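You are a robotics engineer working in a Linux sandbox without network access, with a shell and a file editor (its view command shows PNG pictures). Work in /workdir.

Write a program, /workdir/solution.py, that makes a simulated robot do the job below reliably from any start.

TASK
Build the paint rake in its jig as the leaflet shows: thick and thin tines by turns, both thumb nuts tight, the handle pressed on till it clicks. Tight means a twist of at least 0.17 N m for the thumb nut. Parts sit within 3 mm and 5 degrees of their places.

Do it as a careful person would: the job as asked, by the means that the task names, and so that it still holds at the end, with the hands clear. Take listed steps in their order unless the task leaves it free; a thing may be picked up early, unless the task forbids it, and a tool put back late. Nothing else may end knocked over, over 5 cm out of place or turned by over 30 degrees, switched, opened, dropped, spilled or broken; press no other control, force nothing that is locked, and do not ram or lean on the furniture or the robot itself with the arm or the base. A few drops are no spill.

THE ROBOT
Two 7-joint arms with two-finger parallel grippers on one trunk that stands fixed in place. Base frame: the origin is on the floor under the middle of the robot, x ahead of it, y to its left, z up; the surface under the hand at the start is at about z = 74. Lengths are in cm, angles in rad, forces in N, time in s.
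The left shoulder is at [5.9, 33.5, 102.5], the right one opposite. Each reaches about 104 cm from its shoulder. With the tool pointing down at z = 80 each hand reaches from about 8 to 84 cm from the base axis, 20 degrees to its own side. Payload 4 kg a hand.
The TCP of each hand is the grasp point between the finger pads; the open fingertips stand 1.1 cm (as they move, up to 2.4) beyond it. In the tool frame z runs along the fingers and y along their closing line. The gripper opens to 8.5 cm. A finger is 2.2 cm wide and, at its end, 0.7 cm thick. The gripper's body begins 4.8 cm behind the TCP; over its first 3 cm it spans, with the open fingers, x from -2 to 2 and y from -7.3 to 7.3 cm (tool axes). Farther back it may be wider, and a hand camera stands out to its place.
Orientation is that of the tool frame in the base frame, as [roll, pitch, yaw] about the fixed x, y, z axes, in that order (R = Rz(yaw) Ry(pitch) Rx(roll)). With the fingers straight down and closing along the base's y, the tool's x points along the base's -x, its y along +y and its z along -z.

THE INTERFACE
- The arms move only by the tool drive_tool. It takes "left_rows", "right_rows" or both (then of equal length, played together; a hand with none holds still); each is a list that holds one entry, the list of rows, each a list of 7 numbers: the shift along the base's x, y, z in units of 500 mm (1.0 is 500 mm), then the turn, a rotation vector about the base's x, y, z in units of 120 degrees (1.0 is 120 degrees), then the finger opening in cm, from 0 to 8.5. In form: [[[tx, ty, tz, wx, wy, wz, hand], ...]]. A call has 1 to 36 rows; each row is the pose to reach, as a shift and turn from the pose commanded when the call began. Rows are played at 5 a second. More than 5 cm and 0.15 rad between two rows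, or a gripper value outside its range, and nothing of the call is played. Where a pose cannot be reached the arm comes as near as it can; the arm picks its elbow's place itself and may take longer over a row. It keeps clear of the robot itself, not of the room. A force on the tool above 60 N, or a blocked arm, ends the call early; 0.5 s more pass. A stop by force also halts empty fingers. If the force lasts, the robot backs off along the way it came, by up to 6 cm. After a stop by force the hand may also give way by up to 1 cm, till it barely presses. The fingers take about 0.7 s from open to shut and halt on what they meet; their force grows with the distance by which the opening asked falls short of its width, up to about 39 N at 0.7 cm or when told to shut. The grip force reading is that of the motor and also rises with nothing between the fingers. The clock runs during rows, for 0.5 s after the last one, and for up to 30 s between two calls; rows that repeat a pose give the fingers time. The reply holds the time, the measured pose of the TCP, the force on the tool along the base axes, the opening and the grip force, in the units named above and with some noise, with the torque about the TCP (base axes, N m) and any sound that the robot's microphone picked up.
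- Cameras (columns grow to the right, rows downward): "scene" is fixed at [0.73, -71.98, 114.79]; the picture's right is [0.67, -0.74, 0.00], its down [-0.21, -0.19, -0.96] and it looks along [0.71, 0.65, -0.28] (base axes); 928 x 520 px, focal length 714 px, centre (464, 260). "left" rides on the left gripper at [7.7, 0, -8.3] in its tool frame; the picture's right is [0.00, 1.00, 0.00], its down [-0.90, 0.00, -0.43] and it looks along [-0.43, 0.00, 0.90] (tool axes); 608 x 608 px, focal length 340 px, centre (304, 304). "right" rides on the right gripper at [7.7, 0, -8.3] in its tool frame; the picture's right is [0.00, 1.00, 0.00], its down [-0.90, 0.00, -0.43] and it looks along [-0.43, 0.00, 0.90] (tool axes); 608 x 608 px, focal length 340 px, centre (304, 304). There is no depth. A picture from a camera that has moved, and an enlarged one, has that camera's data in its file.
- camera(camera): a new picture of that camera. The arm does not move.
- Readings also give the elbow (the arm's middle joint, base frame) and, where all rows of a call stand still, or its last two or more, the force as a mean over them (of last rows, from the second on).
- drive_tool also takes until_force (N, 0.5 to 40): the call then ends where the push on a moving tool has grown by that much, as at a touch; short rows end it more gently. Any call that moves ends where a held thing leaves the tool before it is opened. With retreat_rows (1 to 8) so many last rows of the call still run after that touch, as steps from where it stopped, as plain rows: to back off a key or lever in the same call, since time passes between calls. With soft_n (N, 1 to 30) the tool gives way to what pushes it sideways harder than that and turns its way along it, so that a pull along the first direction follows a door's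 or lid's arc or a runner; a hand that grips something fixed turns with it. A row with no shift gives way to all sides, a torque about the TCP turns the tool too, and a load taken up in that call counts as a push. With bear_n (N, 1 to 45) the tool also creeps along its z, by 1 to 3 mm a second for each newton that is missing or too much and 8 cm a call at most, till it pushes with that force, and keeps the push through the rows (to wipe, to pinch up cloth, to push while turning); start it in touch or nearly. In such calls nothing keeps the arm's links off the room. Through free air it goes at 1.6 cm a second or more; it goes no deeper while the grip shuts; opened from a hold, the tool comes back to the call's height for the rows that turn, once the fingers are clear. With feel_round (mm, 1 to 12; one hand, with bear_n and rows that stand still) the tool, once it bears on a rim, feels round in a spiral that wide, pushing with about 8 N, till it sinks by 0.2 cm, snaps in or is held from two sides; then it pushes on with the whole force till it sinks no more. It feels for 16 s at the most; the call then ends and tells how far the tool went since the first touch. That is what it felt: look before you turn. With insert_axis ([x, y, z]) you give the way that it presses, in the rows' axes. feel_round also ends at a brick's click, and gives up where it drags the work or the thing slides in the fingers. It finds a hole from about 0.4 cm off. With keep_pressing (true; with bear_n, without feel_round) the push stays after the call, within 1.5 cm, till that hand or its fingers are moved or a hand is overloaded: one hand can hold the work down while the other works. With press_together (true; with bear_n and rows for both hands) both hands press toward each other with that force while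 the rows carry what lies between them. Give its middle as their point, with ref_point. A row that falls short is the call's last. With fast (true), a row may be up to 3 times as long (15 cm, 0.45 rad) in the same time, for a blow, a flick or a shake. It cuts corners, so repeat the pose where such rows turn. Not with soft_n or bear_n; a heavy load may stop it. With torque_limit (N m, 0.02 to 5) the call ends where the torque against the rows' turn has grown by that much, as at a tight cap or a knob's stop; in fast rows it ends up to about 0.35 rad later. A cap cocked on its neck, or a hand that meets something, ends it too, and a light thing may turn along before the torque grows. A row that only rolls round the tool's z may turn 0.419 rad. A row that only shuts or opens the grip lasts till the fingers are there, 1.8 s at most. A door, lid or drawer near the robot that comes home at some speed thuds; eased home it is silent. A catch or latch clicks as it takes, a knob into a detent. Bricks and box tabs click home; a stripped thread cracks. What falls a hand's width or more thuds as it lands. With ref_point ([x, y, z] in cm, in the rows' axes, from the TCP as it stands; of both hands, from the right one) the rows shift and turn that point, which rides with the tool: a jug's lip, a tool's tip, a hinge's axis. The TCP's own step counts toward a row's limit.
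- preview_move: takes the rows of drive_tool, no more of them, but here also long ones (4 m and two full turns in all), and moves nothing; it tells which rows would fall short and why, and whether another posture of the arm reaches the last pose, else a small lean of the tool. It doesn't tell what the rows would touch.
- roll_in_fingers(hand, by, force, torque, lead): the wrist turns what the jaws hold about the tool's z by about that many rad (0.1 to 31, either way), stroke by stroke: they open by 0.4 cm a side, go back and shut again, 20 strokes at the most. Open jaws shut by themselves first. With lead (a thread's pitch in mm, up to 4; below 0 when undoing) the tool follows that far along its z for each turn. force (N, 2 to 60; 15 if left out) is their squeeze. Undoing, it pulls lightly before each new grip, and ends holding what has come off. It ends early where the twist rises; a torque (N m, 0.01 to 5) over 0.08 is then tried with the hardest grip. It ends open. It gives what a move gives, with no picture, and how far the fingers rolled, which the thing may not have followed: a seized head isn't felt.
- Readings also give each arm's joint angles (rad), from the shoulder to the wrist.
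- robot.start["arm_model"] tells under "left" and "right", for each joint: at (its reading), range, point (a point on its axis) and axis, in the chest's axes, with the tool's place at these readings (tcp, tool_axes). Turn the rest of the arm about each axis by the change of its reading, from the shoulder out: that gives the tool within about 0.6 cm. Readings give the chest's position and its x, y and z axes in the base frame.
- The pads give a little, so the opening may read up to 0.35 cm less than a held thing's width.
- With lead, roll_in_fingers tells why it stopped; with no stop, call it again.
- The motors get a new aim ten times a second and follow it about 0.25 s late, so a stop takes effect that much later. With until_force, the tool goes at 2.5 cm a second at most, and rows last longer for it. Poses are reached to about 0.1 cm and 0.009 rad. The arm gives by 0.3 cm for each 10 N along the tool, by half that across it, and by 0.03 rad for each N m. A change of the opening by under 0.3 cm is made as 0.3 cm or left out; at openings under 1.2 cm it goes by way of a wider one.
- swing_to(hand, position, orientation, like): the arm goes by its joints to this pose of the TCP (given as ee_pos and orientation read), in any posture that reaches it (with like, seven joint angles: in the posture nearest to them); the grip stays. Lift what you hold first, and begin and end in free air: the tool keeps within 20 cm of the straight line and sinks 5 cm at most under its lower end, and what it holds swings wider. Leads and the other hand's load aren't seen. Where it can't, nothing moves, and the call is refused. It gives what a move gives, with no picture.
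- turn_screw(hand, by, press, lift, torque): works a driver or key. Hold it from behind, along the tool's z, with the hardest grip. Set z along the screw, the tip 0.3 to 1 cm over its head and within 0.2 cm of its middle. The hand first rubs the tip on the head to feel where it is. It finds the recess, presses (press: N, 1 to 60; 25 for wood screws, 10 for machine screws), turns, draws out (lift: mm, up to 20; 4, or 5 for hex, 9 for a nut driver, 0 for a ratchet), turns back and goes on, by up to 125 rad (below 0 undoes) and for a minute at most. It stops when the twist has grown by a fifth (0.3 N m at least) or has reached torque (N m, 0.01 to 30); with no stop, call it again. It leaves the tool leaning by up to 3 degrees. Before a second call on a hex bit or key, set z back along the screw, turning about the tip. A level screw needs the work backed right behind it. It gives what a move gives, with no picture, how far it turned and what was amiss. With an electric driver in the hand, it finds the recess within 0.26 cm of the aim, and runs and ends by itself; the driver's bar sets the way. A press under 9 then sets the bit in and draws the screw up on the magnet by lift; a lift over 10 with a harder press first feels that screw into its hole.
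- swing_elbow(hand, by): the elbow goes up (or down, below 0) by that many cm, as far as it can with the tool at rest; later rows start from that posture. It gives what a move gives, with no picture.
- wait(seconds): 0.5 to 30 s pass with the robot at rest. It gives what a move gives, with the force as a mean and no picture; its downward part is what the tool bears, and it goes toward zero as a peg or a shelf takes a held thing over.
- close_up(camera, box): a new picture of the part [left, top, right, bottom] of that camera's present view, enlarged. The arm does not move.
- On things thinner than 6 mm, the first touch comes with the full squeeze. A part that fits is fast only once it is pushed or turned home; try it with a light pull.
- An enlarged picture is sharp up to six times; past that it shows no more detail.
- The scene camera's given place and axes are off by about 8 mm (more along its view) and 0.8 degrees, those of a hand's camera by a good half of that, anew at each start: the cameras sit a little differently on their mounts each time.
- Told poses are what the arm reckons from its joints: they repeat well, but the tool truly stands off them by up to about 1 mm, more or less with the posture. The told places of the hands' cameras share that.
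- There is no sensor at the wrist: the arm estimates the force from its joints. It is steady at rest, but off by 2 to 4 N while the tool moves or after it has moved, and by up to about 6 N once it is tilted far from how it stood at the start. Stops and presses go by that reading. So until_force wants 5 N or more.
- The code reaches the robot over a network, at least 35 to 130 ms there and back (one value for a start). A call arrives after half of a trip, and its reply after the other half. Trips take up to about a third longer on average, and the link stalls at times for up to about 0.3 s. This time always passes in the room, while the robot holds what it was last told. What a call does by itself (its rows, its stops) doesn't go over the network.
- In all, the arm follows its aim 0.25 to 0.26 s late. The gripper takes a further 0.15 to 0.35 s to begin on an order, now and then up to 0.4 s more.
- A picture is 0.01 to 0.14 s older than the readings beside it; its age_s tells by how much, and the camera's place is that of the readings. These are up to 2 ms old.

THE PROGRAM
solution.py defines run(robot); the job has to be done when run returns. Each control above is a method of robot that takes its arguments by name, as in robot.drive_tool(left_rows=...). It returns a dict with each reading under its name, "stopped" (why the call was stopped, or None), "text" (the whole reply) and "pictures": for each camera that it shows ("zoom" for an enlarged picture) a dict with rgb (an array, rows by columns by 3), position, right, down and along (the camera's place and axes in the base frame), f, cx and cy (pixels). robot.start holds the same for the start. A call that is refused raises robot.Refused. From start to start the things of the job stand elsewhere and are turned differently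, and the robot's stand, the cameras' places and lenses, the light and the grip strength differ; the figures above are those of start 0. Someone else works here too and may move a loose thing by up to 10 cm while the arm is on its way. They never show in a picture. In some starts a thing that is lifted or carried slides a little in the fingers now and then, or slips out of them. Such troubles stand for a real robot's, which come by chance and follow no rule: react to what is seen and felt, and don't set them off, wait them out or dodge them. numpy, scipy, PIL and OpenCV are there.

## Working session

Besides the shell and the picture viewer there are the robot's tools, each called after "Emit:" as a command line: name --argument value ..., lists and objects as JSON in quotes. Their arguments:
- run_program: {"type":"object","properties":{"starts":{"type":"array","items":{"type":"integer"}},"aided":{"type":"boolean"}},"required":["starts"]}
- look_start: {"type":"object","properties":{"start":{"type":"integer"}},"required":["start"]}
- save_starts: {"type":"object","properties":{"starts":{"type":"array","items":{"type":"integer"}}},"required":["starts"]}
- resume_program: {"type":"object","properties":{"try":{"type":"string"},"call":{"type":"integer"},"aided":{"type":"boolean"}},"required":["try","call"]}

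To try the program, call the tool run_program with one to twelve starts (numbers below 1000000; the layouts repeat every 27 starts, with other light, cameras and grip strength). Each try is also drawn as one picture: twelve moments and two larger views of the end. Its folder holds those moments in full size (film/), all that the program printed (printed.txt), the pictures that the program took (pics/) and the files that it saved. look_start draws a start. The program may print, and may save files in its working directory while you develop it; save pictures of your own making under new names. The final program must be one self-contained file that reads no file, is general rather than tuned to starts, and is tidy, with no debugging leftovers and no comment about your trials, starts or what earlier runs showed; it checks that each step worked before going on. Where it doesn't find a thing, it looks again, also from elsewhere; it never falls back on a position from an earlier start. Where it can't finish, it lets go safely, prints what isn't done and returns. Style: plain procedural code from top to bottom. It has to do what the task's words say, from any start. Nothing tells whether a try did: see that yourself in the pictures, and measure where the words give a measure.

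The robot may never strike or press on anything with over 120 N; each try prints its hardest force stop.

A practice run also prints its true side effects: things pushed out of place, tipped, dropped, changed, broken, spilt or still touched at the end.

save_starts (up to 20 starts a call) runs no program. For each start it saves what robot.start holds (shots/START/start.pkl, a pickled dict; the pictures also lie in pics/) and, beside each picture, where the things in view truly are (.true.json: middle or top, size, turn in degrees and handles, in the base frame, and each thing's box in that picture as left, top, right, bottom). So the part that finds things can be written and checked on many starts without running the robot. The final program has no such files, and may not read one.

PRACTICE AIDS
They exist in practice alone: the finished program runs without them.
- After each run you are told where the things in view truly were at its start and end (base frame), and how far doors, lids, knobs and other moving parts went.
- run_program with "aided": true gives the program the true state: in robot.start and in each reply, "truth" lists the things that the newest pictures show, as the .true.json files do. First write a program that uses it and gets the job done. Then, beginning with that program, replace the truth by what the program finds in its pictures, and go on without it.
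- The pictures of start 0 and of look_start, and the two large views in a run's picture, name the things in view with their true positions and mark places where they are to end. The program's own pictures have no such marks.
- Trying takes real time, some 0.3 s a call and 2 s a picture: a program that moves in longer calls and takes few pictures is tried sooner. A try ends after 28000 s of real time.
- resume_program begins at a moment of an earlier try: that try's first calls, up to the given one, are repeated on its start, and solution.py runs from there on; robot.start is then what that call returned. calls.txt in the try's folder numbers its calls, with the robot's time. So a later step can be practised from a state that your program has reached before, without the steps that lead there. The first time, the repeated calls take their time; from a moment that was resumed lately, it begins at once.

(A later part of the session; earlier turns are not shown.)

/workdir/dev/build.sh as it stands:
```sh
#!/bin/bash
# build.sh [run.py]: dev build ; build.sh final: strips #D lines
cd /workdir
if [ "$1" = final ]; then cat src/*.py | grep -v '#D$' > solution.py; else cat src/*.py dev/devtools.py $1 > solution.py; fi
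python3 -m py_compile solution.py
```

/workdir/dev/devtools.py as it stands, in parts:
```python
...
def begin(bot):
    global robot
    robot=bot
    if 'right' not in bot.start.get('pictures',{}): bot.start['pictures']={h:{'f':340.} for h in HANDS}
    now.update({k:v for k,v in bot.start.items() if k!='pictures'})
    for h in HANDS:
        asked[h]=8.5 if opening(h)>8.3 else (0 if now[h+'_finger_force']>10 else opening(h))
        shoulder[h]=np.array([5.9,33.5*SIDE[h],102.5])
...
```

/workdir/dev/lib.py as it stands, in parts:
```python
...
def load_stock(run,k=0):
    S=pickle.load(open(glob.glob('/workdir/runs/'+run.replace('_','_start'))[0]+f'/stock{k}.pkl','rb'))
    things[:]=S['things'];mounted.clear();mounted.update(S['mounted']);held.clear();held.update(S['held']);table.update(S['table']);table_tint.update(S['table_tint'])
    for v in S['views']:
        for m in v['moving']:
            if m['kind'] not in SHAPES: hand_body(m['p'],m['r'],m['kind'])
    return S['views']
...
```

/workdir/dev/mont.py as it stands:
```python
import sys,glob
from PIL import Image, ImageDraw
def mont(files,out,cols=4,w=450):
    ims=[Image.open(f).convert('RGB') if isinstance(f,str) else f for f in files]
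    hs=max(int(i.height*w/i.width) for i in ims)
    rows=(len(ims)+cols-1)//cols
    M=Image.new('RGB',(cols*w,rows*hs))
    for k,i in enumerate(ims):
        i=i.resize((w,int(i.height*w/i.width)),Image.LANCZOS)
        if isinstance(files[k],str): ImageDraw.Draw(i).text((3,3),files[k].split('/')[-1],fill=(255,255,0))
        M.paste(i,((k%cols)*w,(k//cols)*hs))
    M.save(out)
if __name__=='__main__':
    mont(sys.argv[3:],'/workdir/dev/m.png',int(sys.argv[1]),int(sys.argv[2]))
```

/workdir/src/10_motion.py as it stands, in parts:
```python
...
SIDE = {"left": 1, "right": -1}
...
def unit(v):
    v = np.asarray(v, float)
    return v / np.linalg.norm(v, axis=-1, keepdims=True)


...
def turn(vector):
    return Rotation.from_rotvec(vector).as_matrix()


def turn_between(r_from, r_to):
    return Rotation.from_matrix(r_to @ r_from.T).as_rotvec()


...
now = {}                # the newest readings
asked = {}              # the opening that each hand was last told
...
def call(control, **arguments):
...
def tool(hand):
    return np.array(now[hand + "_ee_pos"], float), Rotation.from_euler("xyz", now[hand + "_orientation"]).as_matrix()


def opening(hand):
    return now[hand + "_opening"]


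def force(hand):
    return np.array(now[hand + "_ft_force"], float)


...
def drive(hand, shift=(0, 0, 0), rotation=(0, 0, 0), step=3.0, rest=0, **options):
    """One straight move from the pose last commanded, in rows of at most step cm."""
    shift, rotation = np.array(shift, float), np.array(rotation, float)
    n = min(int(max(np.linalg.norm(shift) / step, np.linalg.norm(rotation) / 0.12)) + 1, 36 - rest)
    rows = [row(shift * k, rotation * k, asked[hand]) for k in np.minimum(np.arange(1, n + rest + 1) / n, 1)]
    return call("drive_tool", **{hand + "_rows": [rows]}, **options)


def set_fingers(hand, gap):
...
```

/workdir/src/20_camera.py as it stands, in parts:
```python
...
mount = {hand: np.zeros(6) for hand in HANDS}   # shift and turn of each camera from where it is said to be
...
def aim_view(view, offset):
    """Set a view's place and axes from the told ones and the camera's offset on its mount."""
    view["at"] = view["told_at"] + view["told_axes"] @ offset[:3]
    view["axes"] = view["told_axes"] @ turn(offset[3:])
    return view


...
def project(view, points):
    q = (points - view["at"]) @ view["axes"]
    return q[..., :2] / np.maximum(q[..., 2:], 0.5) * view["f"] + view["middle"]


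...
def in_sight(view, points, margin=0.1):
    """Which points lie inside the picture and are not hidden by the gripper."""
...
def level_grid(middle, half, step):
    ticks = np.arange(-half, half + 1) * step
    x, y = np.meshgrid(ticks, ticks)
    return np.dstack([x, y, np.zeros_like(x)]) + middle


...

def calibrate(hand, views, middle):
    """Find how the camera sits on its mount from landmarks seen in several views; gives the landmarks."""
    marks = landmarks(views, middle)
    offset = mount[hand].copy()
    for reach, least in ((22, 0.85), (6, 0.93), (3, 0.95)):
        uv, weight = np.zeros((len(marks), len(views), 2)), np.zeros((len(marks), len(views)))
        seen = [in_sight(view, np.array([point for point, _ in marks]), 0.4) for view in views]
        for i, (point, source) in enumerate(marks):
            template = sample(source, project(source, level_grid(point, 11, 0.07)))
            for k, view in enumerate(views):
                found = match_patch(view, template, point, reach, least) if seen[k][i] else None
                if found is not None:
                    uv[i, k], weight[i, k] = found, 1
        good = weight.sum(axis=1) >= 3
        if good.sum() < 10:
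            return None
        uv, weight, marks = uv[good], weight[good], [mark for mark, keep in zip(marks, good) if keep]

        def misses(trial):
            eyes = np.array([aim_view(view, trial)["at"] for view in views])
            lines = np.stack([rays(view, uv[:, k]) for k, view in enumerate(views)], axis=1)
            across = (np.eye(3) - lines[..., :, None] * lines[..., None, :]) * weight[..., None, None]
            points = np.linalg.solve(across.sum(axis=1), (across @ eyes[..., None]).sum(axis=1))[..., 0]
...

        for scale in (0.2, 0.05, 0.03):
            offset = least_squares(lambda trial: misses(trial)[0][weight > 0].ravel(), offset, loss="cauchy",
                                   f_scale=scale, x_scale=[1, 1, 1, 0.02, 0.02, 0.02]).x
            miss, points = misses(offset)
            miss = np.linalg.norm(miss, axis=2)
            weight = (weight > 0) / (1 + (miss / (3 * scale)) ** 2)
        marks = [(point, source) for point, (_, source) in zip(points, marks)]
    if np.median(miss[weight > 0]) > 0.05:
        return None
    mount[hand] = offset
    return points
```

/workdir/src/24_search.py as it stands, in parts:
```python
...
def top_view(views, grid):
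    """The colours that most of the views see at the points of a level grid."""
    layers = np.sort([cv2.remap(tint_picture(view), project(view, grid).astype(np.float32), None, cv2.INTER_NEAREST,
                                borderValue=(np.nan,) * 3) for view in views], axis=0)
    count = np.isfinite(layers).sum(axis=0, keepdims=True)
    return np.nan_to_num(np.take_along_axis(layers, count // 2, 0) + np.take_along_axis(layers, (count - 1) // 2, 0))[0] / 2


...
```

View /workdir/dev/m.png

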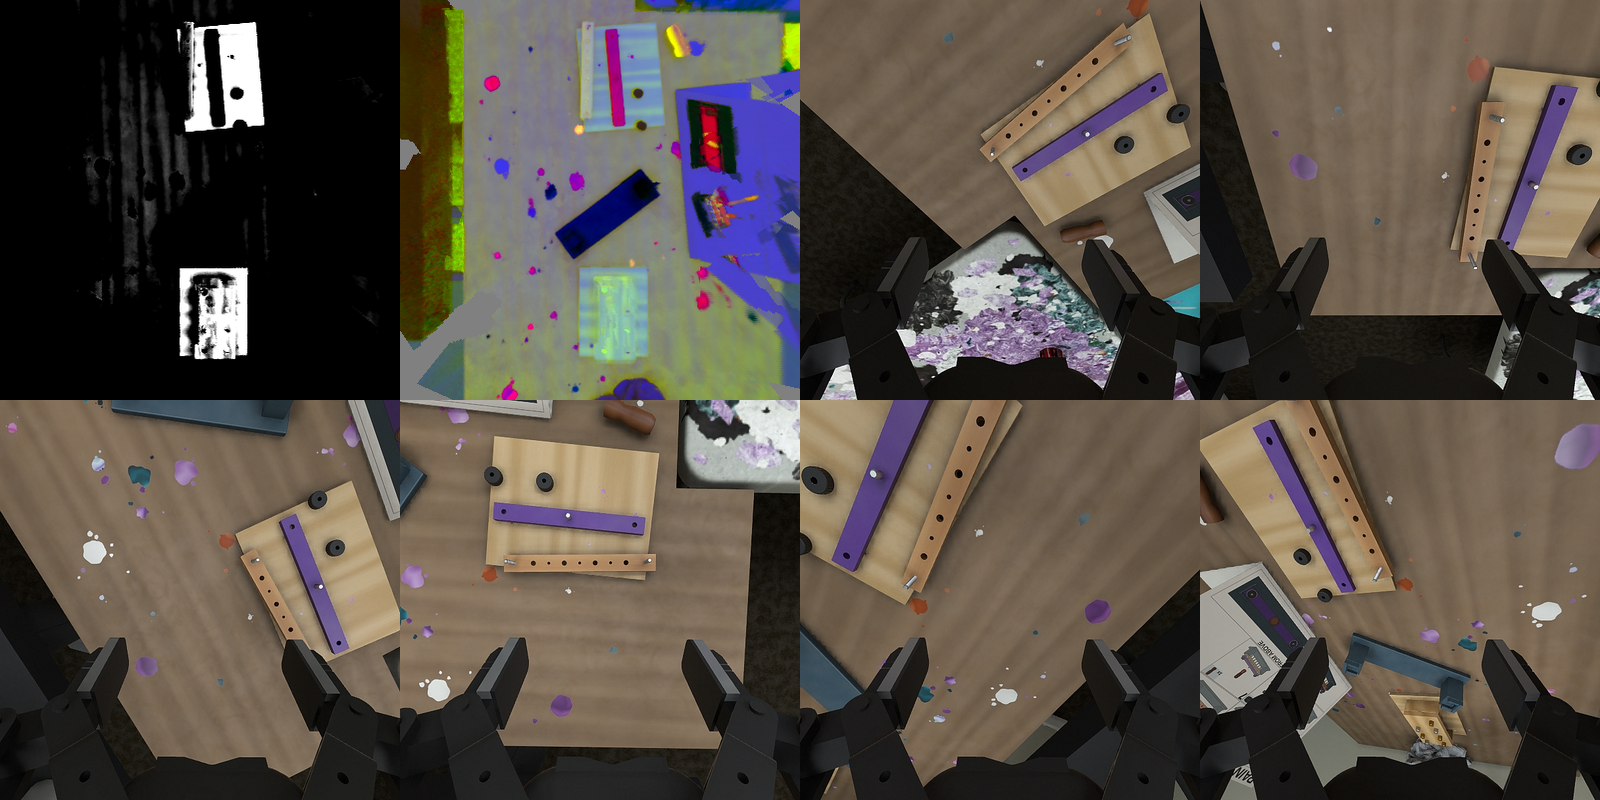

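```bash
cd /workdir; python3 - <<'EOF'
s=open('/workdir/src/20_camera.py').read()
a='''        good = weight.sum(axis=1) >= 3
'''
s=s.replace(a,a+"        log('  cal',hand,len(views),'marks',len(marks),'good',good.sum(),'obs',weight[good].sum()) #D\n")
a='''    if np.median(miss[weight > 0]) > 0.05:
'''
s=s.replace(a,"    log('  cal',hand,offset[:3],np.degrees(offset[3:]),'miss',np.percentile(miss[weight>0],[50,90]).round(3).tolist(),'z',np.percentile(points[:,2],[10,25,50,75])) #D\n"+a)
open('/workdir/src/20_camera.py','w').write(s)
EOF
cat > dev/c1.py <<'EOF'
exec(open('/workdir/dev/lib.py').read())
log=print
for run in sys.argv[1:]:
    V=load_stock(run); print(run,len(V),table)
    for h in ('right','left'):
        W=[v for v in V if v['hand']==h]
        print(' stored',(W[0]['at']-W[0]['told_at'])@W[0]['told_axes'],np.degrees(turn_between(np.eye(3),W[0]['told_axes'].T@W[0]['axes'])))
        for n in sorted({9,len(W)}):
            mount[h]=np.zeros(6); U=[aim_view(dict(v),mount[h]) for v in W[:n]]
            calibrate(h,U,np.array([57,18*SIDE[h],74.3]))
EOF
python3 dev/c1.py 017_30 017_27 017_28 017_32
```

```text
017_30 27 {'z': np.float64(73.84746575611139)}
 stored [-0.42  0.02 -0.36] [-0.31  0.37 -0.6 ]
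  cal right 9 marks 150 good 133 obs 653.0
  cal right 9 marks 133 good 122 obs 586.0
  cal right 9 marks 122 good 116 obs 537.0
  cal right [-0.37 -0.   -0.41] [-0.35  0.24 -0.61] miss [0.053, 0.081] z [73.72 73.93 74.18 75.6 ]
  cal right 18 marks 167 good 153 obs 1345.0
  cal right 18 marks 153 good 145 obs 1233.0
  cal right 18 marks 145 good 134 obs 1076.0
  cal right [-0.42  0.02 -0.36] [-0.32  0.37 -0.61] miss [0.039, 0.104] z [73.65 73.86 73.96 75.64]
 stored [ 0.16  0.39 -0.35] [-0.25 -0.17  0.09]
  cal left 9 marks 210 good 99 obs 456.0
  cal left 9 marks 99 good 71 obs 314.0
  cal left 9 marks 71 good 61 obs 272.0
  cal left [ 0.16  0.39 -0.35] [-0.25 -0.17  0.09] miss [0.04, 0.072] z [73.72 73.76 73.83 74.08]
017_27 18 {'z': np.float64(74.01390714181252)}
 stored [ 0.05  0.34 -0.32] [0.16 0.28 0.33]
  cal right 9 marks 137 good 106 obs 525.0
  cal right 9 marks 106 good 92 obs 447.0
  cal right 9 marks 92 good 86 obs 419.0
  cal right [ 0.05  0.34 -0.32] [0.16 0.28 0.33] miss [0.026, 0.065] z [73.96 74.03 74.92 75.94]
 stored [ 0.16 -0.04 -0.26] [ 0.03  0.4  -0.34]
  cal left 9 marks 203 good 98 obs 405.0
  cal left 9 marks 98 good 61 obs 265.0
  cal left 9 marks 61 good 50 obs 199.0
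  cal left [ 0.16 -0.04 -0.26] [ 0.03  0.4  -0.34] miss [0.014, 0.037] z [73.99 74.01 74.15 75.57]
017_28 18 {'z': np.float64(73.90276128620015)}
 stored [ 0.58 -0.29 -0.01] [0.07 0.02 0.41]
  cal right 9 marks 197 good 150 obs 708.0
  cal right 9 marks 150 good 140 obs 732.0
  cal right 9 marks 140 good 131 obs 659.0
  cal right [ 0.58 -0.29 -0.01] [0.07 0.02 0.41] miss [0.016, 0.036] z [73.86 73.88 74.76 75.77]
 stored [-0.21 -0.28  2.12] [0.07 0.54 0.04]
  cal left 9 marks 223 good 99 obs 421.0
  cal left 9 marks 99 good 77 obs 361.0
  cal left 9 marks 77 good 57 obs 279.0
  cal left [-0.21 -0.28  2.12] [0.07 0.54 0.04] miss [0.016, 0.042] z [73.95 73.98 74.07 75.65]
017_32 18 {'z': np.float64(74.00368514422773)}
 stored [-0.29  0.15 -0.98] [ 0.49  0.37 -0.08]
  cal right 9 marks 186 good 128 obs 651.0
  cal right 9 marks 128 good 115 obs 563.0
  cal right 9 marks 115 good 107 obs 509.0
  cal right [-0.29  0.15 -0.98] [ 0.49  0.37 -0.08] miss [0.017, 0.049] z [73.95 73.98 74.88 75.73]
 stored [-0.2   0.28 -0.12] [-0.31  0.01 -0.19]
  cal left 9 marks 215 good 100 obs 419.0
  cal left 9 marks 100 good 72 obs 303.0
  cal left 9 marks 72 good 62 obs 249.0
  cal left [-0.2   0.28 -0.12] [-0.31  0.01 -0.19] miss [0.02, 0.037] z [73.99 74.02 74.07 74.88]
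```

```bash
cd /workdir; cat > dev/c2.py <<'EOF'
exec(open('/workdir/dev/lib.py').read())
src=open('/workdir/src/20_camera.py').read()
exec(src[src.index('def calibrate'):].replace('    if np.median(miss','    KEEP.update(uv=uv,weight=weight,points=points,offset=offset)\n    if np.median(miss'))
KEEP={}
for run in sys.argv[1:]:
    V=load_stock(run); print(run,len(V))
    for h in ('right','left'):
        W=[v for v in V if v['hand']==h]
        mount[h]=np.zeros(6); U=[aim_view(dict(v),mount[h]) for v in W]
        calibrate(h,U,np.array([57,18*SIDE[h],74.3]))
        uv,weight=KEEP['uv'],KEEP['weight']
        print(h,'f',U[0]['f'],U[0]['middle'])
        def misses(x,mode):
            eyes=[];lines=[]
            for k,v in enumerate(U):
                aim_view(v,x[:6]); at=v['at'].copy(); ax=v['axes']
                q=(uv[:,k]-v['middle'])/v['f']
                if 'f' in mode: q=q*(1+x[6])
                if 'k' in mode: q=q*(1+x[7]*(q**2).sum(1,keepdims=True))
                if 'c' in mode: q=q+x[8:10]
                if 'r' in mode:
                    ax=turn(x[10:13])@ax
                if 'v' in mode: at=at+x[13+6*k:16+6*k]; ax=turn(x[16+6*k:19+6*k]*.03)@ax
                eyes.append(at); lines.append(unit(np.c_[q,np.ones(len(q))]@ax.T))
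            eyes=np.array(eyes);lines=np.stack(lines,1)
            across=(np.eye(3)-lines[...,:,None]*lines[...,None,:])*weight[...,None,None]
            P=np.linalg.solve(across.sum(1),(across@eyes[...,None]).sum(1))[...,0]
            return np.cross(P[:,None]-eyes,lines),P
        for mode in ('','f','k','fk','c','r','fkr','v'):
            x0=np.r_[KEEP['offset'],np.zeros(7+6*len(U)*('v' in mode))]
            x=least_squares(lambda x:np.r_[misses(x,mode)[0][weight>0].ravel(),x[6:13]*1e-2,x[13:]*.1],x0,loss='cauchy',f_scale=.03,x_scale='jac').x
            m,P=misses(x,mode);m=np.linalg.norm(m,axis=2)[weight>0]
            z=P[:,2];z=z[abs(z-74)<.5]
            print('  ',mode.ljust(4),'%.3f'%np.median(m),x[:3],np.degrees(x[3:6]),(x[6:13]*100),'z %.2f %.2f'%(np.median(z),np.median(abs(z-np.median(z)))))
EOF
python3 dev/c2.py 017_30 017_27
```

```text
017_30 27
right f 339.8 [303.5 303.5]
        0.036 [-0.43  0.02 -0.36] [-0.31  0.38 -0.61] [0. 0. 0. 0. 0. 0. 0.] z 73.87 0.09
   f    0.036 [-0.43  0.02 -0.35] [-0.31  0.38 -0.61] [0.05 0.   0.   0.   0.   0.   0.  ] z 73.87 0.09
   k    0.036 [-0.43  0.01 -0.35] [-0.33  0.38 -0.61] [0.   0.08 0.   0.   0.   0.   0.  ] z 73.87 0.09
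   fk   0.036 [-0.43  0.01 -0.32] [-0.33  0.38 -0.61] [0.08 0.09 0.   0.   0.   0.   0.  ] z 73.88 0.09
   c    0.036 [-0.41  0.02 -0.36] [-0.3   0.39 -0.61] [ 0.   -0.   -0.07  0.04  0.    0.    0.  ] z 73.88 0.09
   r    0.035 [-0.43  0.03 -0.36] [-0.29  0.37 -0.57] [ 0.   -0.    0.    0.   -0.06  0.05  0.17] z 73.85 0.09
   fkr  0.034 [-0.43  0.02 -0.32] [-0.31  0.37 -0.58] [ 0.11  0.07  0.   -0.   -0.07  0.06  0.17] z 73.85 0.10
   v    0.005 [-0.39  0.13 -0.22] [-0.35  0.34 -0.59] [-0.  0. -0.  0.  0.  0.  0.] z 74.46 0.02
left f 339.8 [303.5 303.5]
        0.039 [ 0.16  0.39 -0.35] [-0.25 -0.17  0.09] [0. 0. 0. 0. 0. 0. 0.] z 73.81 0.05
   f    0.039 [ 0.16  0.42 -0.24] [-0.22 -0.17  0.09] [0.39 0.   0.   0.   0.   0.   0.  ] z 73.83 0.05
   k    0.039 [ 0.16  0.36 -0.3 ] [-0.3  -0.16  0.09] [0.   0.27 0.   0.   0.   0.   0.  ] z 73.81 0.05
   fk   0.037 [ 0.14  0.38 -0.03] [-0.29 -0.14  0.1 ] [0.76 0.56 0.   0.   0.   0.   0.  ] z 73.85 0.04
   c    0.039 [ 0.12  0.47 -0.38] [-0.34 -0.18  0.11] [-0.    0.    0.12 -0.35  0.    0.    0.  ] z 73.82 0.05
   r    0.038 [ 0.17  0.42 -0.38] [-0.24 -0.18  0.11] [ 0.    0.   -0.    0.   -0.27 -0.1   0.08] z 73.85 0.04
   fkr  0.037 [ 0.15  0.39 -0.1 ] [-0.28 -0.15  0.12] [ 0.63  0.5  -0.   -0.   -0.19 -0.1   0.05] z 73.88 0.04
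   v    0.006 [ 0.16  0.5  -0.33] [-0.21 -0.14  0.  ] [-0. -0. -0. -0.  0.  0. -0.] z 74.23 0.03
017_27 18
right f 339.8 [303.5 303.5]
        0.024 [ 0.05  0.34 -0.32] [0.16 0.28 0.33] [0. 0. 0. 0. 0. 0. 0.] z 73.99 0.05
   f    0.023 [ 0.05  0.35 -0.2 ] [0.18 0.28 0.33] [0.4 0.  0.  0.  0.  0.  0. ] z 74.00 0.03
   k    0.025 [ 0.05  0.37 -0.36] [0.22 0.28 0.34] [ 0.   -0.38  0.    0.    0.    0.    0.  ] z 73.99 0.04
   fk   0.024 [ 0.05  0.37 -0.27] [0.21 0.28 0.34] [ 0.26 -0.26  0.    0.    0.    0.    0.  ] z 73.99 0.03
   c    0.023 [ 0.04  0.38 -0.34] [0.06 0.26 0.34] [-0.    0.    0.06 -0.33  0.    0.    0.  ] z 73.99 0.03
   r    0.022 [ 0.06  0.33 -0.31] [0.16 0.27 0.33] [ 0.   -0.   -0.   -0.   -0.19  0.11 -0.06] z 73.97 0.05
   fkr  0.022 [ 0.06  0.36 -0.28] [0.21 0.27 0.33] [ 0.21 -0.25 -0.    0.   -0.13  0.13 -0.05] z 73.99 0.05
   v    0.001 [-0.14  8.48  1.17] [0.13 0.3  0.2 ] [ 0. -0.  0.  0.  0. -0.  0.] z nan nan
left f 339.8 [303.5 303.5]
        0.014 [ 0.16 -0.04 -0.26] [ 0.03  0.4  -0.34] [0. 0. 0. 0. 0. 0. 0.] z 74.02 0.03
   f    0.014 [ 0.16 -0.03 -0.2 ] [ 0.04  0.4  -0.34] [0.21 0.   0.   0.   0.   0.   0.  ] z 74.02 0.04
   k    0.014 [ 0.16 -0.03 -0.27] [ 0.04  0.41 -0.34] [ 0.   -0.05  0.    0.    0.    0.    0.  ] z 74.02 0.03
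   fk   0.013 [ 0.16 -0.03 -0.21] [ 0.04  0.4  -0.34] [ 0.21 -0.04  0.    0.    0.    0.    0.  ] z 74.02 0.04
   c    0.014 [ 0.14 -0.01 -0.28] [-0.03  0.38 -0.33] [ 0.   -0.    0.12 -0.2   0.    0.    0.  ] z 74.02 0.04
   r    0.013 [ 0.17 -0.03 -0.27] [ 0.03  0.4  -0.35] [ 0.    0.    0.    0.   -0.03 -0.07 -0.07] z 74.03 0.04
   fkr  0.012 [ 0.17 -0.02 -0.22] [ 0.05  0.4  -0.35] [ 0.21 -0.06  0.   -0.   -0.04 -0.06 -0.07] z 74.03 0.04
   v    0.009 [ 0.16  0.05 -0.19] [ 0.07  0.39 -0.37] [-0. -0.  0.  0. -0.  0.  0.] z 74.36 0.04
numpy/_core/fromnumeric.py:3860: RuntimeWarning: Mean of empty slice.
  return _methods._mean(a, axis=axis, dtype=dtype,
numpy/_core/_methods.py:144: RuntimeWarning: invalid value encountered in scalar divide
  ret = ret.dtype.type(ret / rcount)
```

```bash
cd /workdir; grep -h short runs/017_start{27,28,30,32}/log.txt | awk '{printf "%s ",$2}'; echo; cat > dev/s2.py <<'EOF'
exec(open('/workdir/dev/lib.py').read())
V=load_stock('017_32',1)
c=np.array([50.4,24.1,74.5]); ims=[]
for v in V:
    if in_sight(v,c[None])[0]:
        u,w=project(v,c).astype(int); ims.append(Image.fromarray(v['rgb']).crop((u-50,w-50,u+50,w+50)))
g=level_grid(c,60,0.125)
tv=top_view(V,g); ims.append(Image.fromarray(np.clip(tv*[400,200,150]+128,0,255).astype(np.uint8)))
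print(tv[56:66,40:84:4].transpose(2,0,1))
mont(ims,'/workdir/dev/m.png',5,320)
EOF
python3 dev/s2.py
```

```text
-0.01 -0.0 -0.05 0.01 -0.06 -0.1 -0.04 -0.03 -0.07 0.72 0.69 0.22 -0.01 0.09 -0.06 -0.01 -0.01 0.01 -0.13 0.01 -0.02 0.75 1.61 1.56 1.63 1.72 drive_tool 0.09 -0.03 -0.06 -0.12 -0.09 -0.06 0.01 -0.08 0.04 0.8 1.57 0.02 0.04 -0.04 -0.09 
[[[ 0.    0.01  0.01 -0.   -0.   -0.07  0.06 -0.01  0.01  0.01  0.01]
  [-0.    0.01  0.01  0.    0.01 -0.07  0.04 -0.01  0.02  0.02  0.02]
  [ 0.    0.01  0.01  0.    0.02 -0.05  0.04 -0.02  0.02  0.02  0.02]
  [ 0.01  0.02  0.02 -0.    0.02 -0.02  0.02 -0.01  0.02  0.01  0.02]
  [ 0.    0.01  0.01 -0.    0.04  0.01  0.   -0.01  0.02  0.02  0.02]
  [ 0.    0.01  0.01 -0.    0.06  0.02 -0.01 -0.    0.02  0.02  0.02]
  [ 0.01  0.01  0.01  0.    0.08  0.06 -0.01 -0.01  0.03  0.02  0.02]
  [-0.    0.01  0.   -0.    0.07  0.08 -0.01 -0.01  0.02  0.01  0.02]
  [-0.    0.01  0.   -0.01  0.05  0.13 -0.01 -0.01  0.02  0.01  0.02]
  [ 0.    0.01  0.   -0.01  0.02  0.13 -0.   -0.01  0.01  0.01  0.02]]

 [[-0.01  0.    0.   -0.   -0.    0.22  0.16 -0.04  0.08  0.1   0.12]
  [-0.01  0.01  0.01 -0.    0.01  0.25  0.08 -0.04  0.06  0.11  0.12]
  [ 0.    0.01  0.01 -0.    0.03  0.28  0.06 -0.04  0.07  0.11  0.11]
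  [ 0.    0.01  0.   -0.    0.09  0.29 -0.01 -0.04  0.07  0.12  0.12]
  [ 0.    0.    0.   -0.01  0.13  0.5  -0.02 -0.04  0.08  0.12  0.12]
  [ 0.   -0.01 -0.   -0.01  0.2   0.5  -0.03 -0.04  0.06  0.12  0.12]
  [ 0.   -0.01 -0.01 -0.01  0.42  0.52 -0.03 -0.04  0.07  0.12  0.12]
  [-0.   -0.01 -0.01 -0.02  0.36  0.68 -0.03 -0.03  0.08  0.12  0.12]
  [-0.01 -0.02 -0.01 -0.02  0.4   0.7  -0.03 -0.03  0.07  0.12  0.12]
  [-0.01 -0.01 -0.02 -0.03  0.42  0.79 -0.03 -0.03  0.06  0.12  0.12]]

 [[ 0.   -0.04 -0.04 -0.03 -0.18  0.55 -0.46 -0.35 -0.2   0.24  0.21]
  [ 0.01 -0.04 -0.04 -0.05 -0.17  0.57 -0.44 -0.33 -0.27  0.24  0.21]
  [ 0.01 -0.04 -0.04 -0.09 -0.2   0.5  -0.39 -0.33 -0.18  0.24  0.2 ]
  [ 0.01 -0.05 -0.06 -0.11 -0.25  0.32 -0.35 -0.33 -0.22  0.23  0.2 ]
  [ 0.01 -0.05 -0.07 -0.13 -0.29  0.09 -0.34 -0.33 -0.24  0.24  0.2 ]
  [ 0.01 -0.05 -0.08 -0.15 -0.38  0.04 -0.34 -0.34 -0.23  0.24  0.2 ]
  [ 0.01 -0.05 -0.08 -0.16 -0.41 -0.19 -0.34 -0.34 -0.26  0.23  0.2 ]
  [ 0.02 -0.06 -0.09 -0.17 -0.4  -0.38 -0.32 -0.33 -0.2   0.24  0.2 ]
  [ 0.01 -0.05 -0.1  -0.17 -0.38 -0.54 -0.31 -0.31 -0.19  0.24  0.2 ]
  [ 0.   -0.04 -0.1  -0.2  -0.25 -0.53 -0.3  -0.32 -0.21  0.24  0.19]]]
```

View /workdir/dev/m.png

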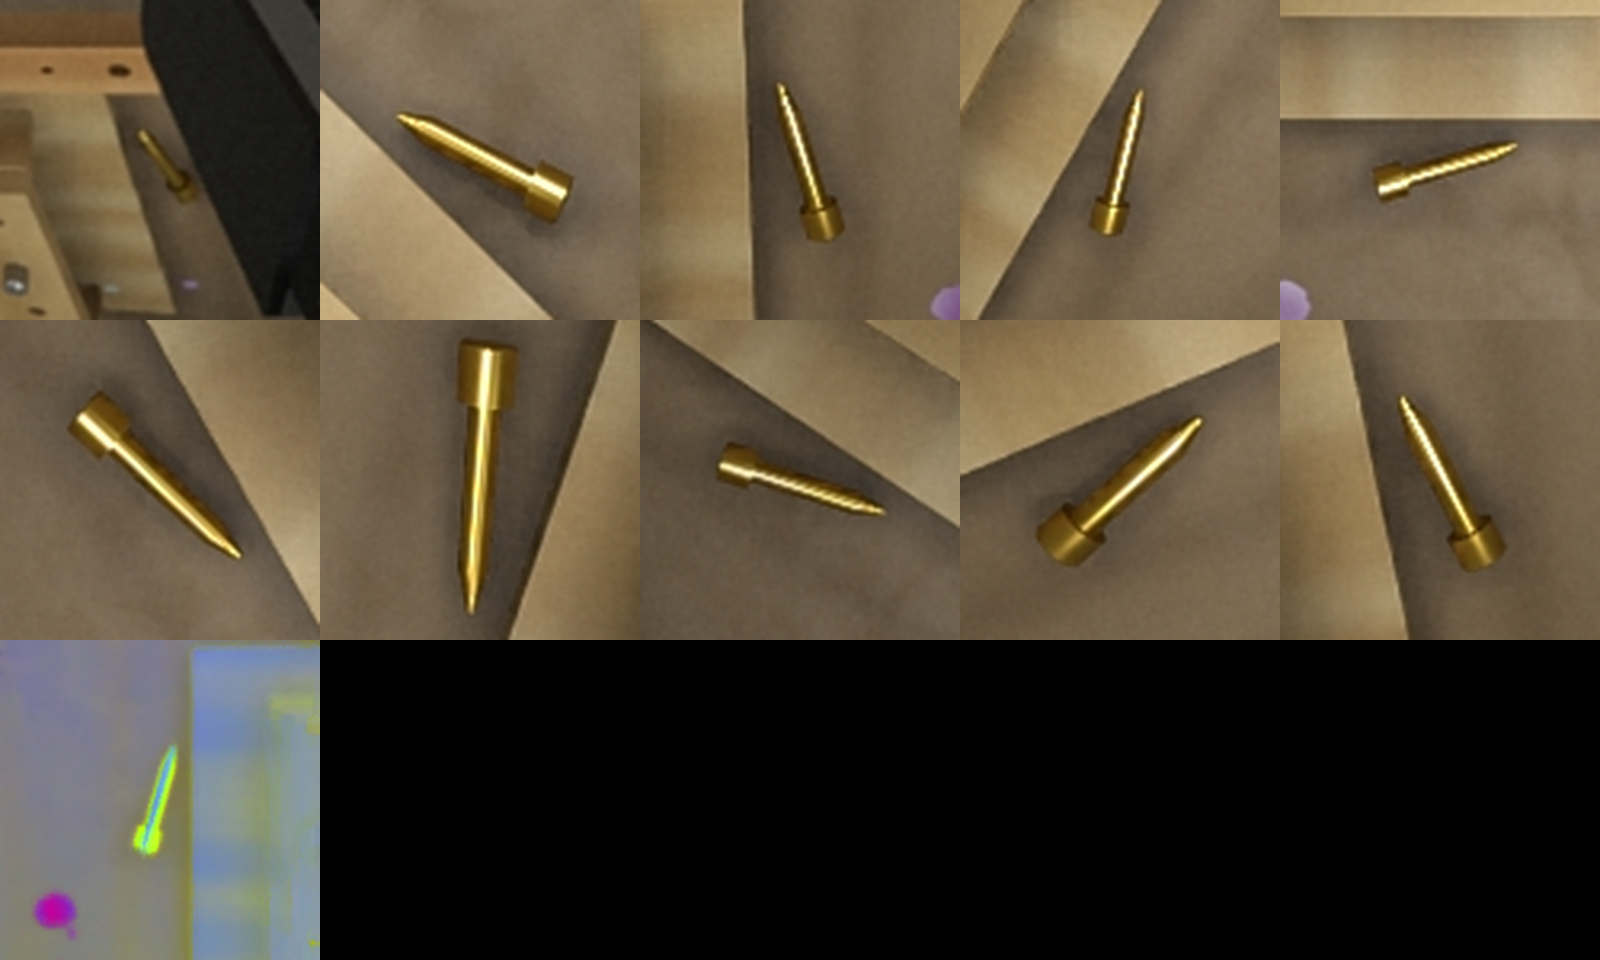

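```bash
cd /workdir; grep -n -E " (9[0-9]|104[0-9]|105[0-9])\.[0-9] s" runs/017_start27/calls.txt | tr '\n' ';'; python3 - <<'EOF'
from PIL import Image
import glob
print(sorted(glob.glob('/workdir/runs/017_start27/film/*')))
EOF
```

```text
45:45 91.5 s drive_tool;46:46 92.3 s drive_tool;47:47 94.5 s drive_tool;48:48 97.5 s drive_tool;49:49 98.4 s drive_tool;50:50 99.6 s drive_tool;517:517 1042.1 s drive_tool;518:518 1042.2 s camera;519:519 1043.6 s drive_tool;520:520 1048.2 s drive_tool;521:521 1050.2 s drive_tool;522:522 1051.8 s drive_tool;523:523 1052.5 s drive_tool;524:524 1053.3 s drive_tool;525:525 1055.7 s drive_tool;526:526 1058.1 s drive_tool;527:527 1059.4 s drive_tool;['/workdir/runs/017_start27/film/00_0s.png', '/workdir/runs/017_start27/film/01_37s.png', '/workdir/runs/017_start27/film/02_62s.png', '/workdir/runs/017_start27/film/03_118s.png', '/workdir/runs/017_start27/film/04_167s.png', '/workdir/runs/017_start27/film/05_231s.png', '/workdir/runs/017_start27/film/06_286s.png', '/workdir/runs/017_start27/film/07_395s.png', '/workdir/runs/017_start27/film/08_613s.png', '/workdir/runs/017_start27/film/09_927s.png', '/workdir/runs/017_start27/film/10_1039s.png', '/workdir/runs/017_start27/film/11_1204s.png']
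```

View /workdir/runs/017_start27/film.png

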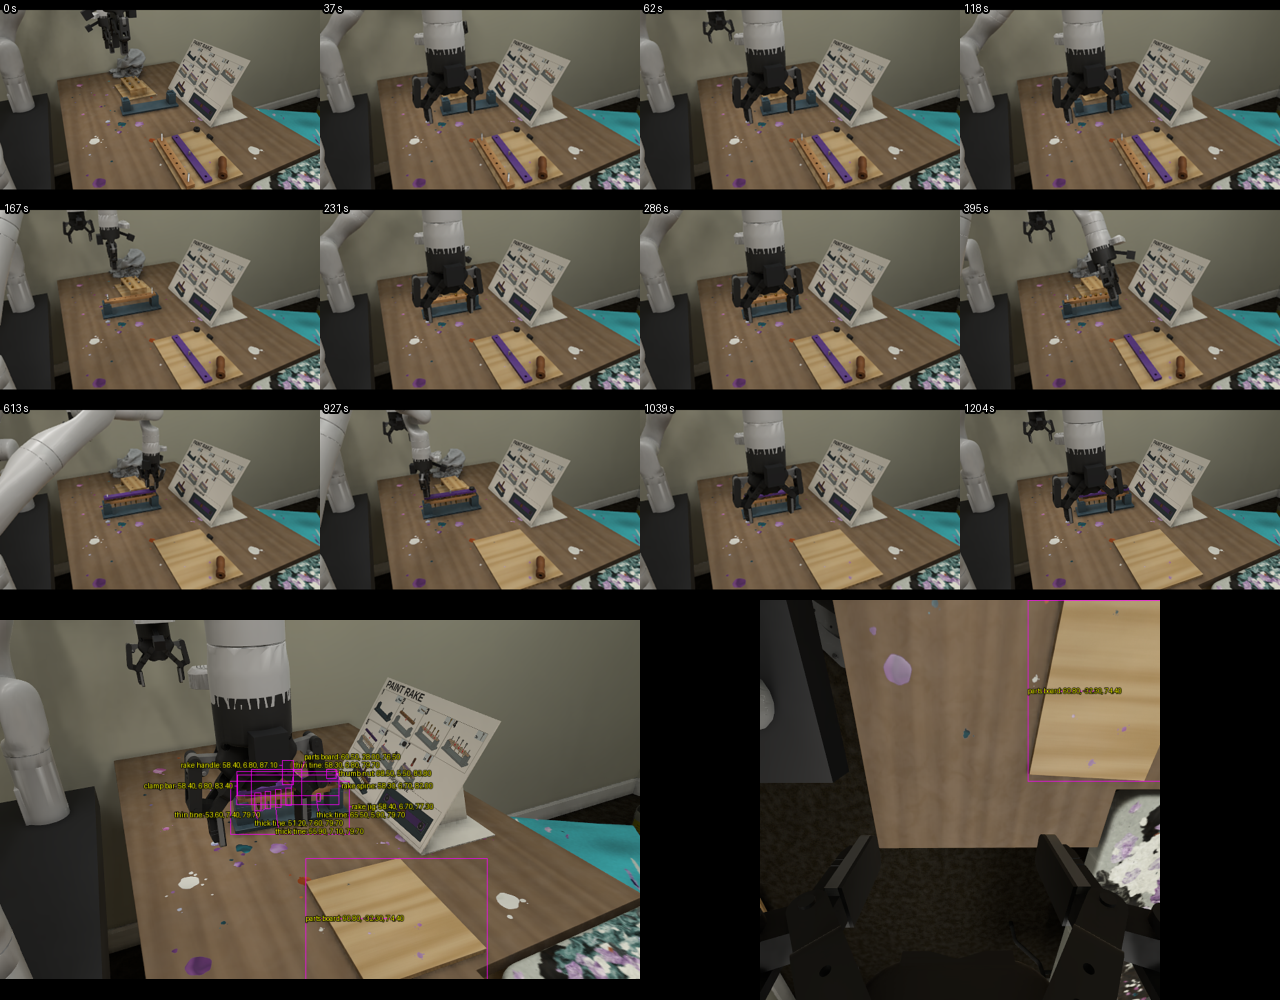

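```bash
cd /workdir; cat > dev/r2.py <<'EOF'
def run(bot):
    begin(bot); h='left'; asked[h]=2.6
    d=unit([-8.93,1.1,0])
    def st(tag): log(tag,tool(h)[0],np.degrees(turn_between(r0,tool(h)[1])),force(h),now[h+'_moment'],opening(h))
    r0=tool(h)[1]; st('start')
    for k in range(5):
        drive(h,d*0.8,step=0.4); st('plain')
    for k in range(2):
        rep=drive(h,d*2,step=0.2,until_force=35); st('slow')
    rep=drive(h,d*3,step=0.8); st('fast')
    drive(h,-d*0.8); st('back')
EOF
dev/build.sh dev/r2.py
```

```text
(no output)
```

Emit:
resume_program --try "017_start27" --call 47

```text
start 27: the program ran to its end; ended at 108 s after 9 calls; force stops 0; side effects: rk jig is still touched; picture: runs/018_start27/film.png
truly, at the start (base frame, cm): rake jig middle [60.5, 6.4, 77.3], turned 173.0 degrees; rake spine middle [53.3, -31.8, 77.1], turned -93.0 degrees; thick tine middle [57.5, 21.4, 77.6], turned -90.0 degrees; thin tine middle [62.5, 34.6, 77.6], turned -90.0 degrees; thick tine middle [57.5, 34.6, 77.6], turned -90.0 degrees; thin tine middle [62.5, 25.8, 77.6], turned -90.0 degrees; thick tine middle [62.5, 30.2, 77.6], turned -90.0 degrees; thin tine middle [57.5, 25.8, 77.6], turned -90.0 degrees; thick tine middle [57.5, 30.2, 77.6], turned -90.0 degrees; clamp bar middle [59.1, -32.2, 76.1], turned -93.0 degrees; thumb nut middle [69.7, -20.4, 75.5], turned -20.0 degrees; thumb nut middle [71.7, -26.3, 75.2], turned -156.0 degrees; rake handle middle [65.2, -41.7, 76.3], turned 52.0 degrees; parts board middle [60.5, 28.0, 76.5], turned -90.0 degrees; paint-stained t-shirt middle [66.0, 53.5, 79.4], its own corners (two of the hem, then the upper outer ends) [[68.1, 62.9, 74.2], [67.7, 59.2, 74.1], [58.2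, 63.3, 76.1], [64.4, 63.0, 74.2]], the middle of its top edge [66.2, 48.6, 83.9], 12% lying open; parts board middle [60.8, -32.3, 74.4], turned -93.0 degrees
truly, at the end (base frame, cm): rake jig middle [51.4, 7.6, 77.3], turned 174.0 degrees; rake spine middle [53.3, -31.8, 77.1], turned -93.0 degrees; thick tine middle [57.5, 21.4, 77.6], turned -90.0 degrees; thin tine middle [62.5, 34.6, 77.6], turned -90.0 degrees; thick tine middle [57.5, 34.6, 77.6], turned -90.0 degrees; thin tine middle [62.5, 25.8, 77.6], turned -90.0 degrees; thick tine middle [62.5, 30.2, 77.6], turned -90.0 degrees; thin tine middle [57.5, 25.8, 77.6], turned -90.0 degrees; thick tine middle [57.5, 30.2, 77.6], turned -90.0 degrees; clamp bar middle [59.1, -32.2, 76.1], turned -93.0 degrees; thumb nut middle [69.7, -20.4, 75.5], turned -20.0 degrees; thumb nut middle [71.7, -26.3, 75.2], turned -156.0 degrees; rake handle middle [65.2, -41.7, 76.3], turned 52.0 degrees; parts board middle [60.5, 28.0, 76.5], turned -90.0 degrees; parts board middle [60.8, -32.3, 74.4], turned -93.0 degrees; leaflet middle [86.9, 0.4, 87.3], turned -92.0 degrees
```

```bash
cd /workdir; cut -c1-150 runs/018*/log.txt
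```

```text
start [53.41  7.31 80.26] [0. 0. 0.] [-0.9 -0.1  0.8] [0.08, -0.14, -0.03] 2.55
plain [52.87  7.37 80.31] [-0.1  -0.33  0.01] [ 3.2  0.6 -0.2] [-0.12, -0.06, -0.13] 2.55
plain [52.65  7.45 80.46] [-0.43 -1.28 -0.07] [13.3 -2.5 -1.9] [-0.09, -0.34, -0.15] 2.53
plain [52.01  7.58 80.61] [-0.35 -1.57  0.09] [14.7 -1.6  0.9] [-0.07, -0.19, -0.12] 2.55
plain [51.33  7.69 80.75] [-0.38 -1.8   0.2 ] [16.8 -2.2  1.2] [0.11, -0.29, -0.1] 2.55
plain [50.72  7.76 80.73] [-0.38 -1.8   0.43] [19.  -1.5  3.4] [0.13, -0.36, -0.1] 2.55
  call drive_tool {'until_force': 35} t 103.0 left [48.74  8.03 80.85] F [18.1 -1.9  3.1] op 2.6  []
slow [48.74  8.03 80.85] [-0.38 -1.8   0.43] [18.1 -1.9  3.1] [0.0, -0.25, -0.03] 2.6
  call drive_tool {'until_force': 35} t 105.6 left [46.9   8.23 80.86] F [19.8 -2.1  4.7] op 2.6  []
slow [46.9   8.23 80.86] [-0.5  -1.9   0.51] [19.8 -2.1  4.7] [0.17, -0.41, -0.08] 2.6
fast [43.71  8.62 80.73] [-0.36 -1.69  0.43] [19.3 -4.   2.8] [0.27, -0.03, -0.13] 2.6
back [43.76  8.59 80.58] [-0.24 -0.61  0.2 ] [ 6.5 -0.8  3.9] [0.14, 0.04, 0.03] 2.55
```

```bash
cd /workdir; grep -n -E " (98[0-9])\.[0-9] s" runs/017_start27/calls.txt | tr '\n' ';'; cat > dev/r2.py <<'EOF'
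def run(bot):
    begin(bot); h='right'; asked[h]=opening(h)
    def tr():
        rep=bot.camera(camera=h)
        T=rep['truth']; T=T['things'] if isinstance(T,dict) and 'things' in T else T
        if isinstance(T,dict): T=sum([v['things'] if isinstance(v,dict) else v for v in T.values()],[])
        log([{k:v for k,v in t.items() if k not in('box',)} for t in T if 'nut' in t['name']])
    tr()
    def mz():
        rep=call('wait',seconds=1.0); return now[h+'_moment'][2]
    set_fingers(h,0); m0=mz(); r0=tool(h)[1]; log('m0',m0)
    for k in range(12):
        rep=drive(h,(0,0,0),(0,0,-0.04),rest=2); log(k,'turned %.1f'%np.degrees(turn_between(r0,tool(h)[1])[2]),'mz %.2f'%(mz()-m0),'heard' in rep['text'])
        if k%3==2: tr()
    set_fingers(h,3.8); tr()
EOF
dev/build.sh dev/r2.py
```

```text
471:471 986.9 s roll_in_fingers;472:472 987.0 s close_up;473:473 988.0 s drive_tool;
```

Emit:
resume_program --try "017_start27" --call 472 --aided true

```text
start 27: the program ran to its end; ended at 1026 s after 34 calls; force stops 0; side effects: none; picture: runs/019_start27/film.png
truly, at the start (base frame, cm): rake jig middle [60.5, 6.4, 77.3], turned 173.0 degrees; rake spine middle [53.3, -31.8, 77.1], turned -93.0 degrees; thick tine middle [57.5, 21.4, 77.6], turned -90.0 degrees; thin tine middle [62.5, 34.6, 77.6], turned -90.0 degrees; thick tine middle [57.5, 34.6, 77.6], turned -90.0 degrees; thin tine middle [62.5, 25.8, 77.6], turned -90.0 degrees; thick tine middle [62.5, 30.2, 77.6], turned -90.0 degrees; thin tine middle [57.5, 25.8, 77.6], turned -90.0 degrees; thick tine middle [57.5, 30.2, 77.6], turned -90.0 degrees; clamp bar middle [59.1, -32.2, 76.1], turned -93.0 degrees; thumb nut middle [69.7, -20.4, 75.5], turned -20.0 degrees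; thumb nut middle [71.7, -26.3, 75.2], turned -156.0 degrees; rake handle middle [65.2, -41.7, 76.3], turned 52.0 degrees; parts board middle [60.5, 28.0, 76.5], turned -90.0 degrees; paint-stained t-shirt middle [66.0, 53.5, 79.4], its own corners (two of the hem, then the upper outer ends) [[68.1, 62.9, 74.2], [67.7, 59.2, 74.1], [58.2, 63.3, 76.1], [64.4, 63.0, 74.2]], the middle of its top edge [66.2, 48.6, 83.9], 12% lying open; parts board middle [60.8, -32.3, 74.4], turned -93.0 degrees
truly, at the end (base frame, cm): rake jig middle [52.1, 7.6, 77.3], turned 174.0 degrees; rake spine middle [52.1, 7.6, 82.0], turned 174.0 degrees; thick tine middle [59.2, 6.8, 79.7], turned -36.0 degrees; thin tine middle [47.4, 8.1, 79.7], turned -50.0 degrees; thick tine middle [45.0, 8.4, 79.7], turned -58.0 degrees; thin tine middle [52.1, 7.6, 79.7], turned -51.0 degrees; thick tine middle [49.7, 7.9, 79.7], turned -51.0 degrees; thin tine middle [56.9, 7.1, 79.7], turned -50.0 degrees; thick tine middle [54.5, 7.4, 79.7], turned -51.0 degrees; clamp bar middle [52.2, 7.7, 83.4], turned 174.0 degrees; thumb nut middle [62.3, 6.5, 83.8], turned 147.0 degrees; thumb nut middle [42.0, 8.7, 83.8], turned 15.0 degrees; rake handle middle [64.7, -41.3, 76.3], turned 141.0 degrees; parts board middle [60.5, 28.0, 76.5], turned -90.0 degrees; paint-stained t-shirt middle [66.0, 53.5, 79.4], its own corners (two of the hem, then the upper outer ends) [[68.1, 62.9, 74.2], [67.7, 59.2, 74.1], [58.2, 63.3, 76.1], [64.4, 63.0, 74.2]], the middle of its top edge [66.2, 48.6, 83.9], 12% lying open
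```

```bash
cd /workdir; cut -c1-420 runs/019*/log.txt | grep -v "call wait"
```

```text
[{'name': 'thumb nut', 'centre': [62.3, 6.6, 83.8], 'size': [2.5, 2.4, 1.2], 'yaw': 148.0, 'tilt': 0, 'foot_top_z': [83.2, 84.4]}, {'name': 'thumb nut', 'centre': [42.0, 8.6, 83.8], 'size': [2.5, 2.4, 1.2], 'yaw': 39.0, 'tilt': 0, 'foot_top_z': [83.2, 84.4]}]
m0 -0.16
0 turned -2.2 mz 0.10 False
1 turned -4.4 mz 0.16 False
2 turned -6.7 mz 0.15 False
[{'name': 'thumb nut', 'centre': [62.3, 6.5, 83.8], 'size': [2.5, 2.4, 1.2], 'yaw': 147.0, 'tilt': 0, 'foot_top_z': [83.2, 84.4]}, {'name': 'thumb nut', 'centre': [42.0, 8.7, 83.8], 'size': [2.5, 2.4, 1.2], 'yaw': 35.0, 'tilt': 0, 'foot_top_z': [83.2, 84.4]}]
3 turned -8.9 mz 0.20 False
4 turned -11.3 mz 0.22 False
5 turned -13.6 mz 0.18 False
[{'name': 'thumb nut', 'centre': [62.3, 6.5, 83.8], 'size': [2.5, 2.4, 1.2], 'yaw': 147.0, 'tilt': 0, 'foot_top_z': [83.2, 84.4]}, {'name': 'thumb nut', 'centre': [42.0, 8.7, 83.8], 'size': [2.5, 2.4, 1.2], 'yaw': 28.0, 'tilt': 0, 'foot_top_z': [83.2, 84.4]}]
6 turned -15.9 mz 0.16 False
7 turned -18.0 mz 0.21 False
8 turned -20.3 mz 0.19 False
[{'name': 'thumb nut', 'centre': [62.3, 6.5, 83.8], 'size': [2.5, 2.4, 1.2], 'yaw': 147.0, 'tilt': 0, 'foot_top_z': [83.2, 84.4]}, {'name': 'thumb nut', 'centre': [42.0, 8.7, 83.8], 'size': [2.5, 2.4, 1.2], 'yaw': 22.0, 'tilt': 0, 'foot_top_z': [83.2, 84.4]}]
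9 turned -22.6 mz 0.12 False
10 turned -24.9 mz 0.18 False
11 turned -27.2 mz 0.23 False
[{'name': 'thumb nut', 'centre': [62.3, 6.5, 83.8], 'size': [2.5, 2.4, 1.2], 'yaw': 147.0, 'tilt': 0, 'foot_top_z': [83.2, 84.4]}, {'name': 'thumb nut', 'centre': [42.0, 8.7, 83.8], 'size': [2.5, 2.4, 1.2], 'yaw': 15.0, 'tilt': 0, 'foot_top_z': [83.2, 84.4]}]
[{'name': 'thumb nut', 'centre': [62.3, 6.5, 83.8], 'size': [2.5, 2.4, 1.2], 'yaw': 147.0, 'tilt': 0, 'foot_top_z': [83.2, 84.4]}, {'name': 'thumb nut', 'centre': [42.0, 8.7, 83.8], 'size': [2.5, 2.4, 1.2], 'yaw': 15.0, 'tilt': 0, 'foot_top_z': [83.2, 84.4]}]
```

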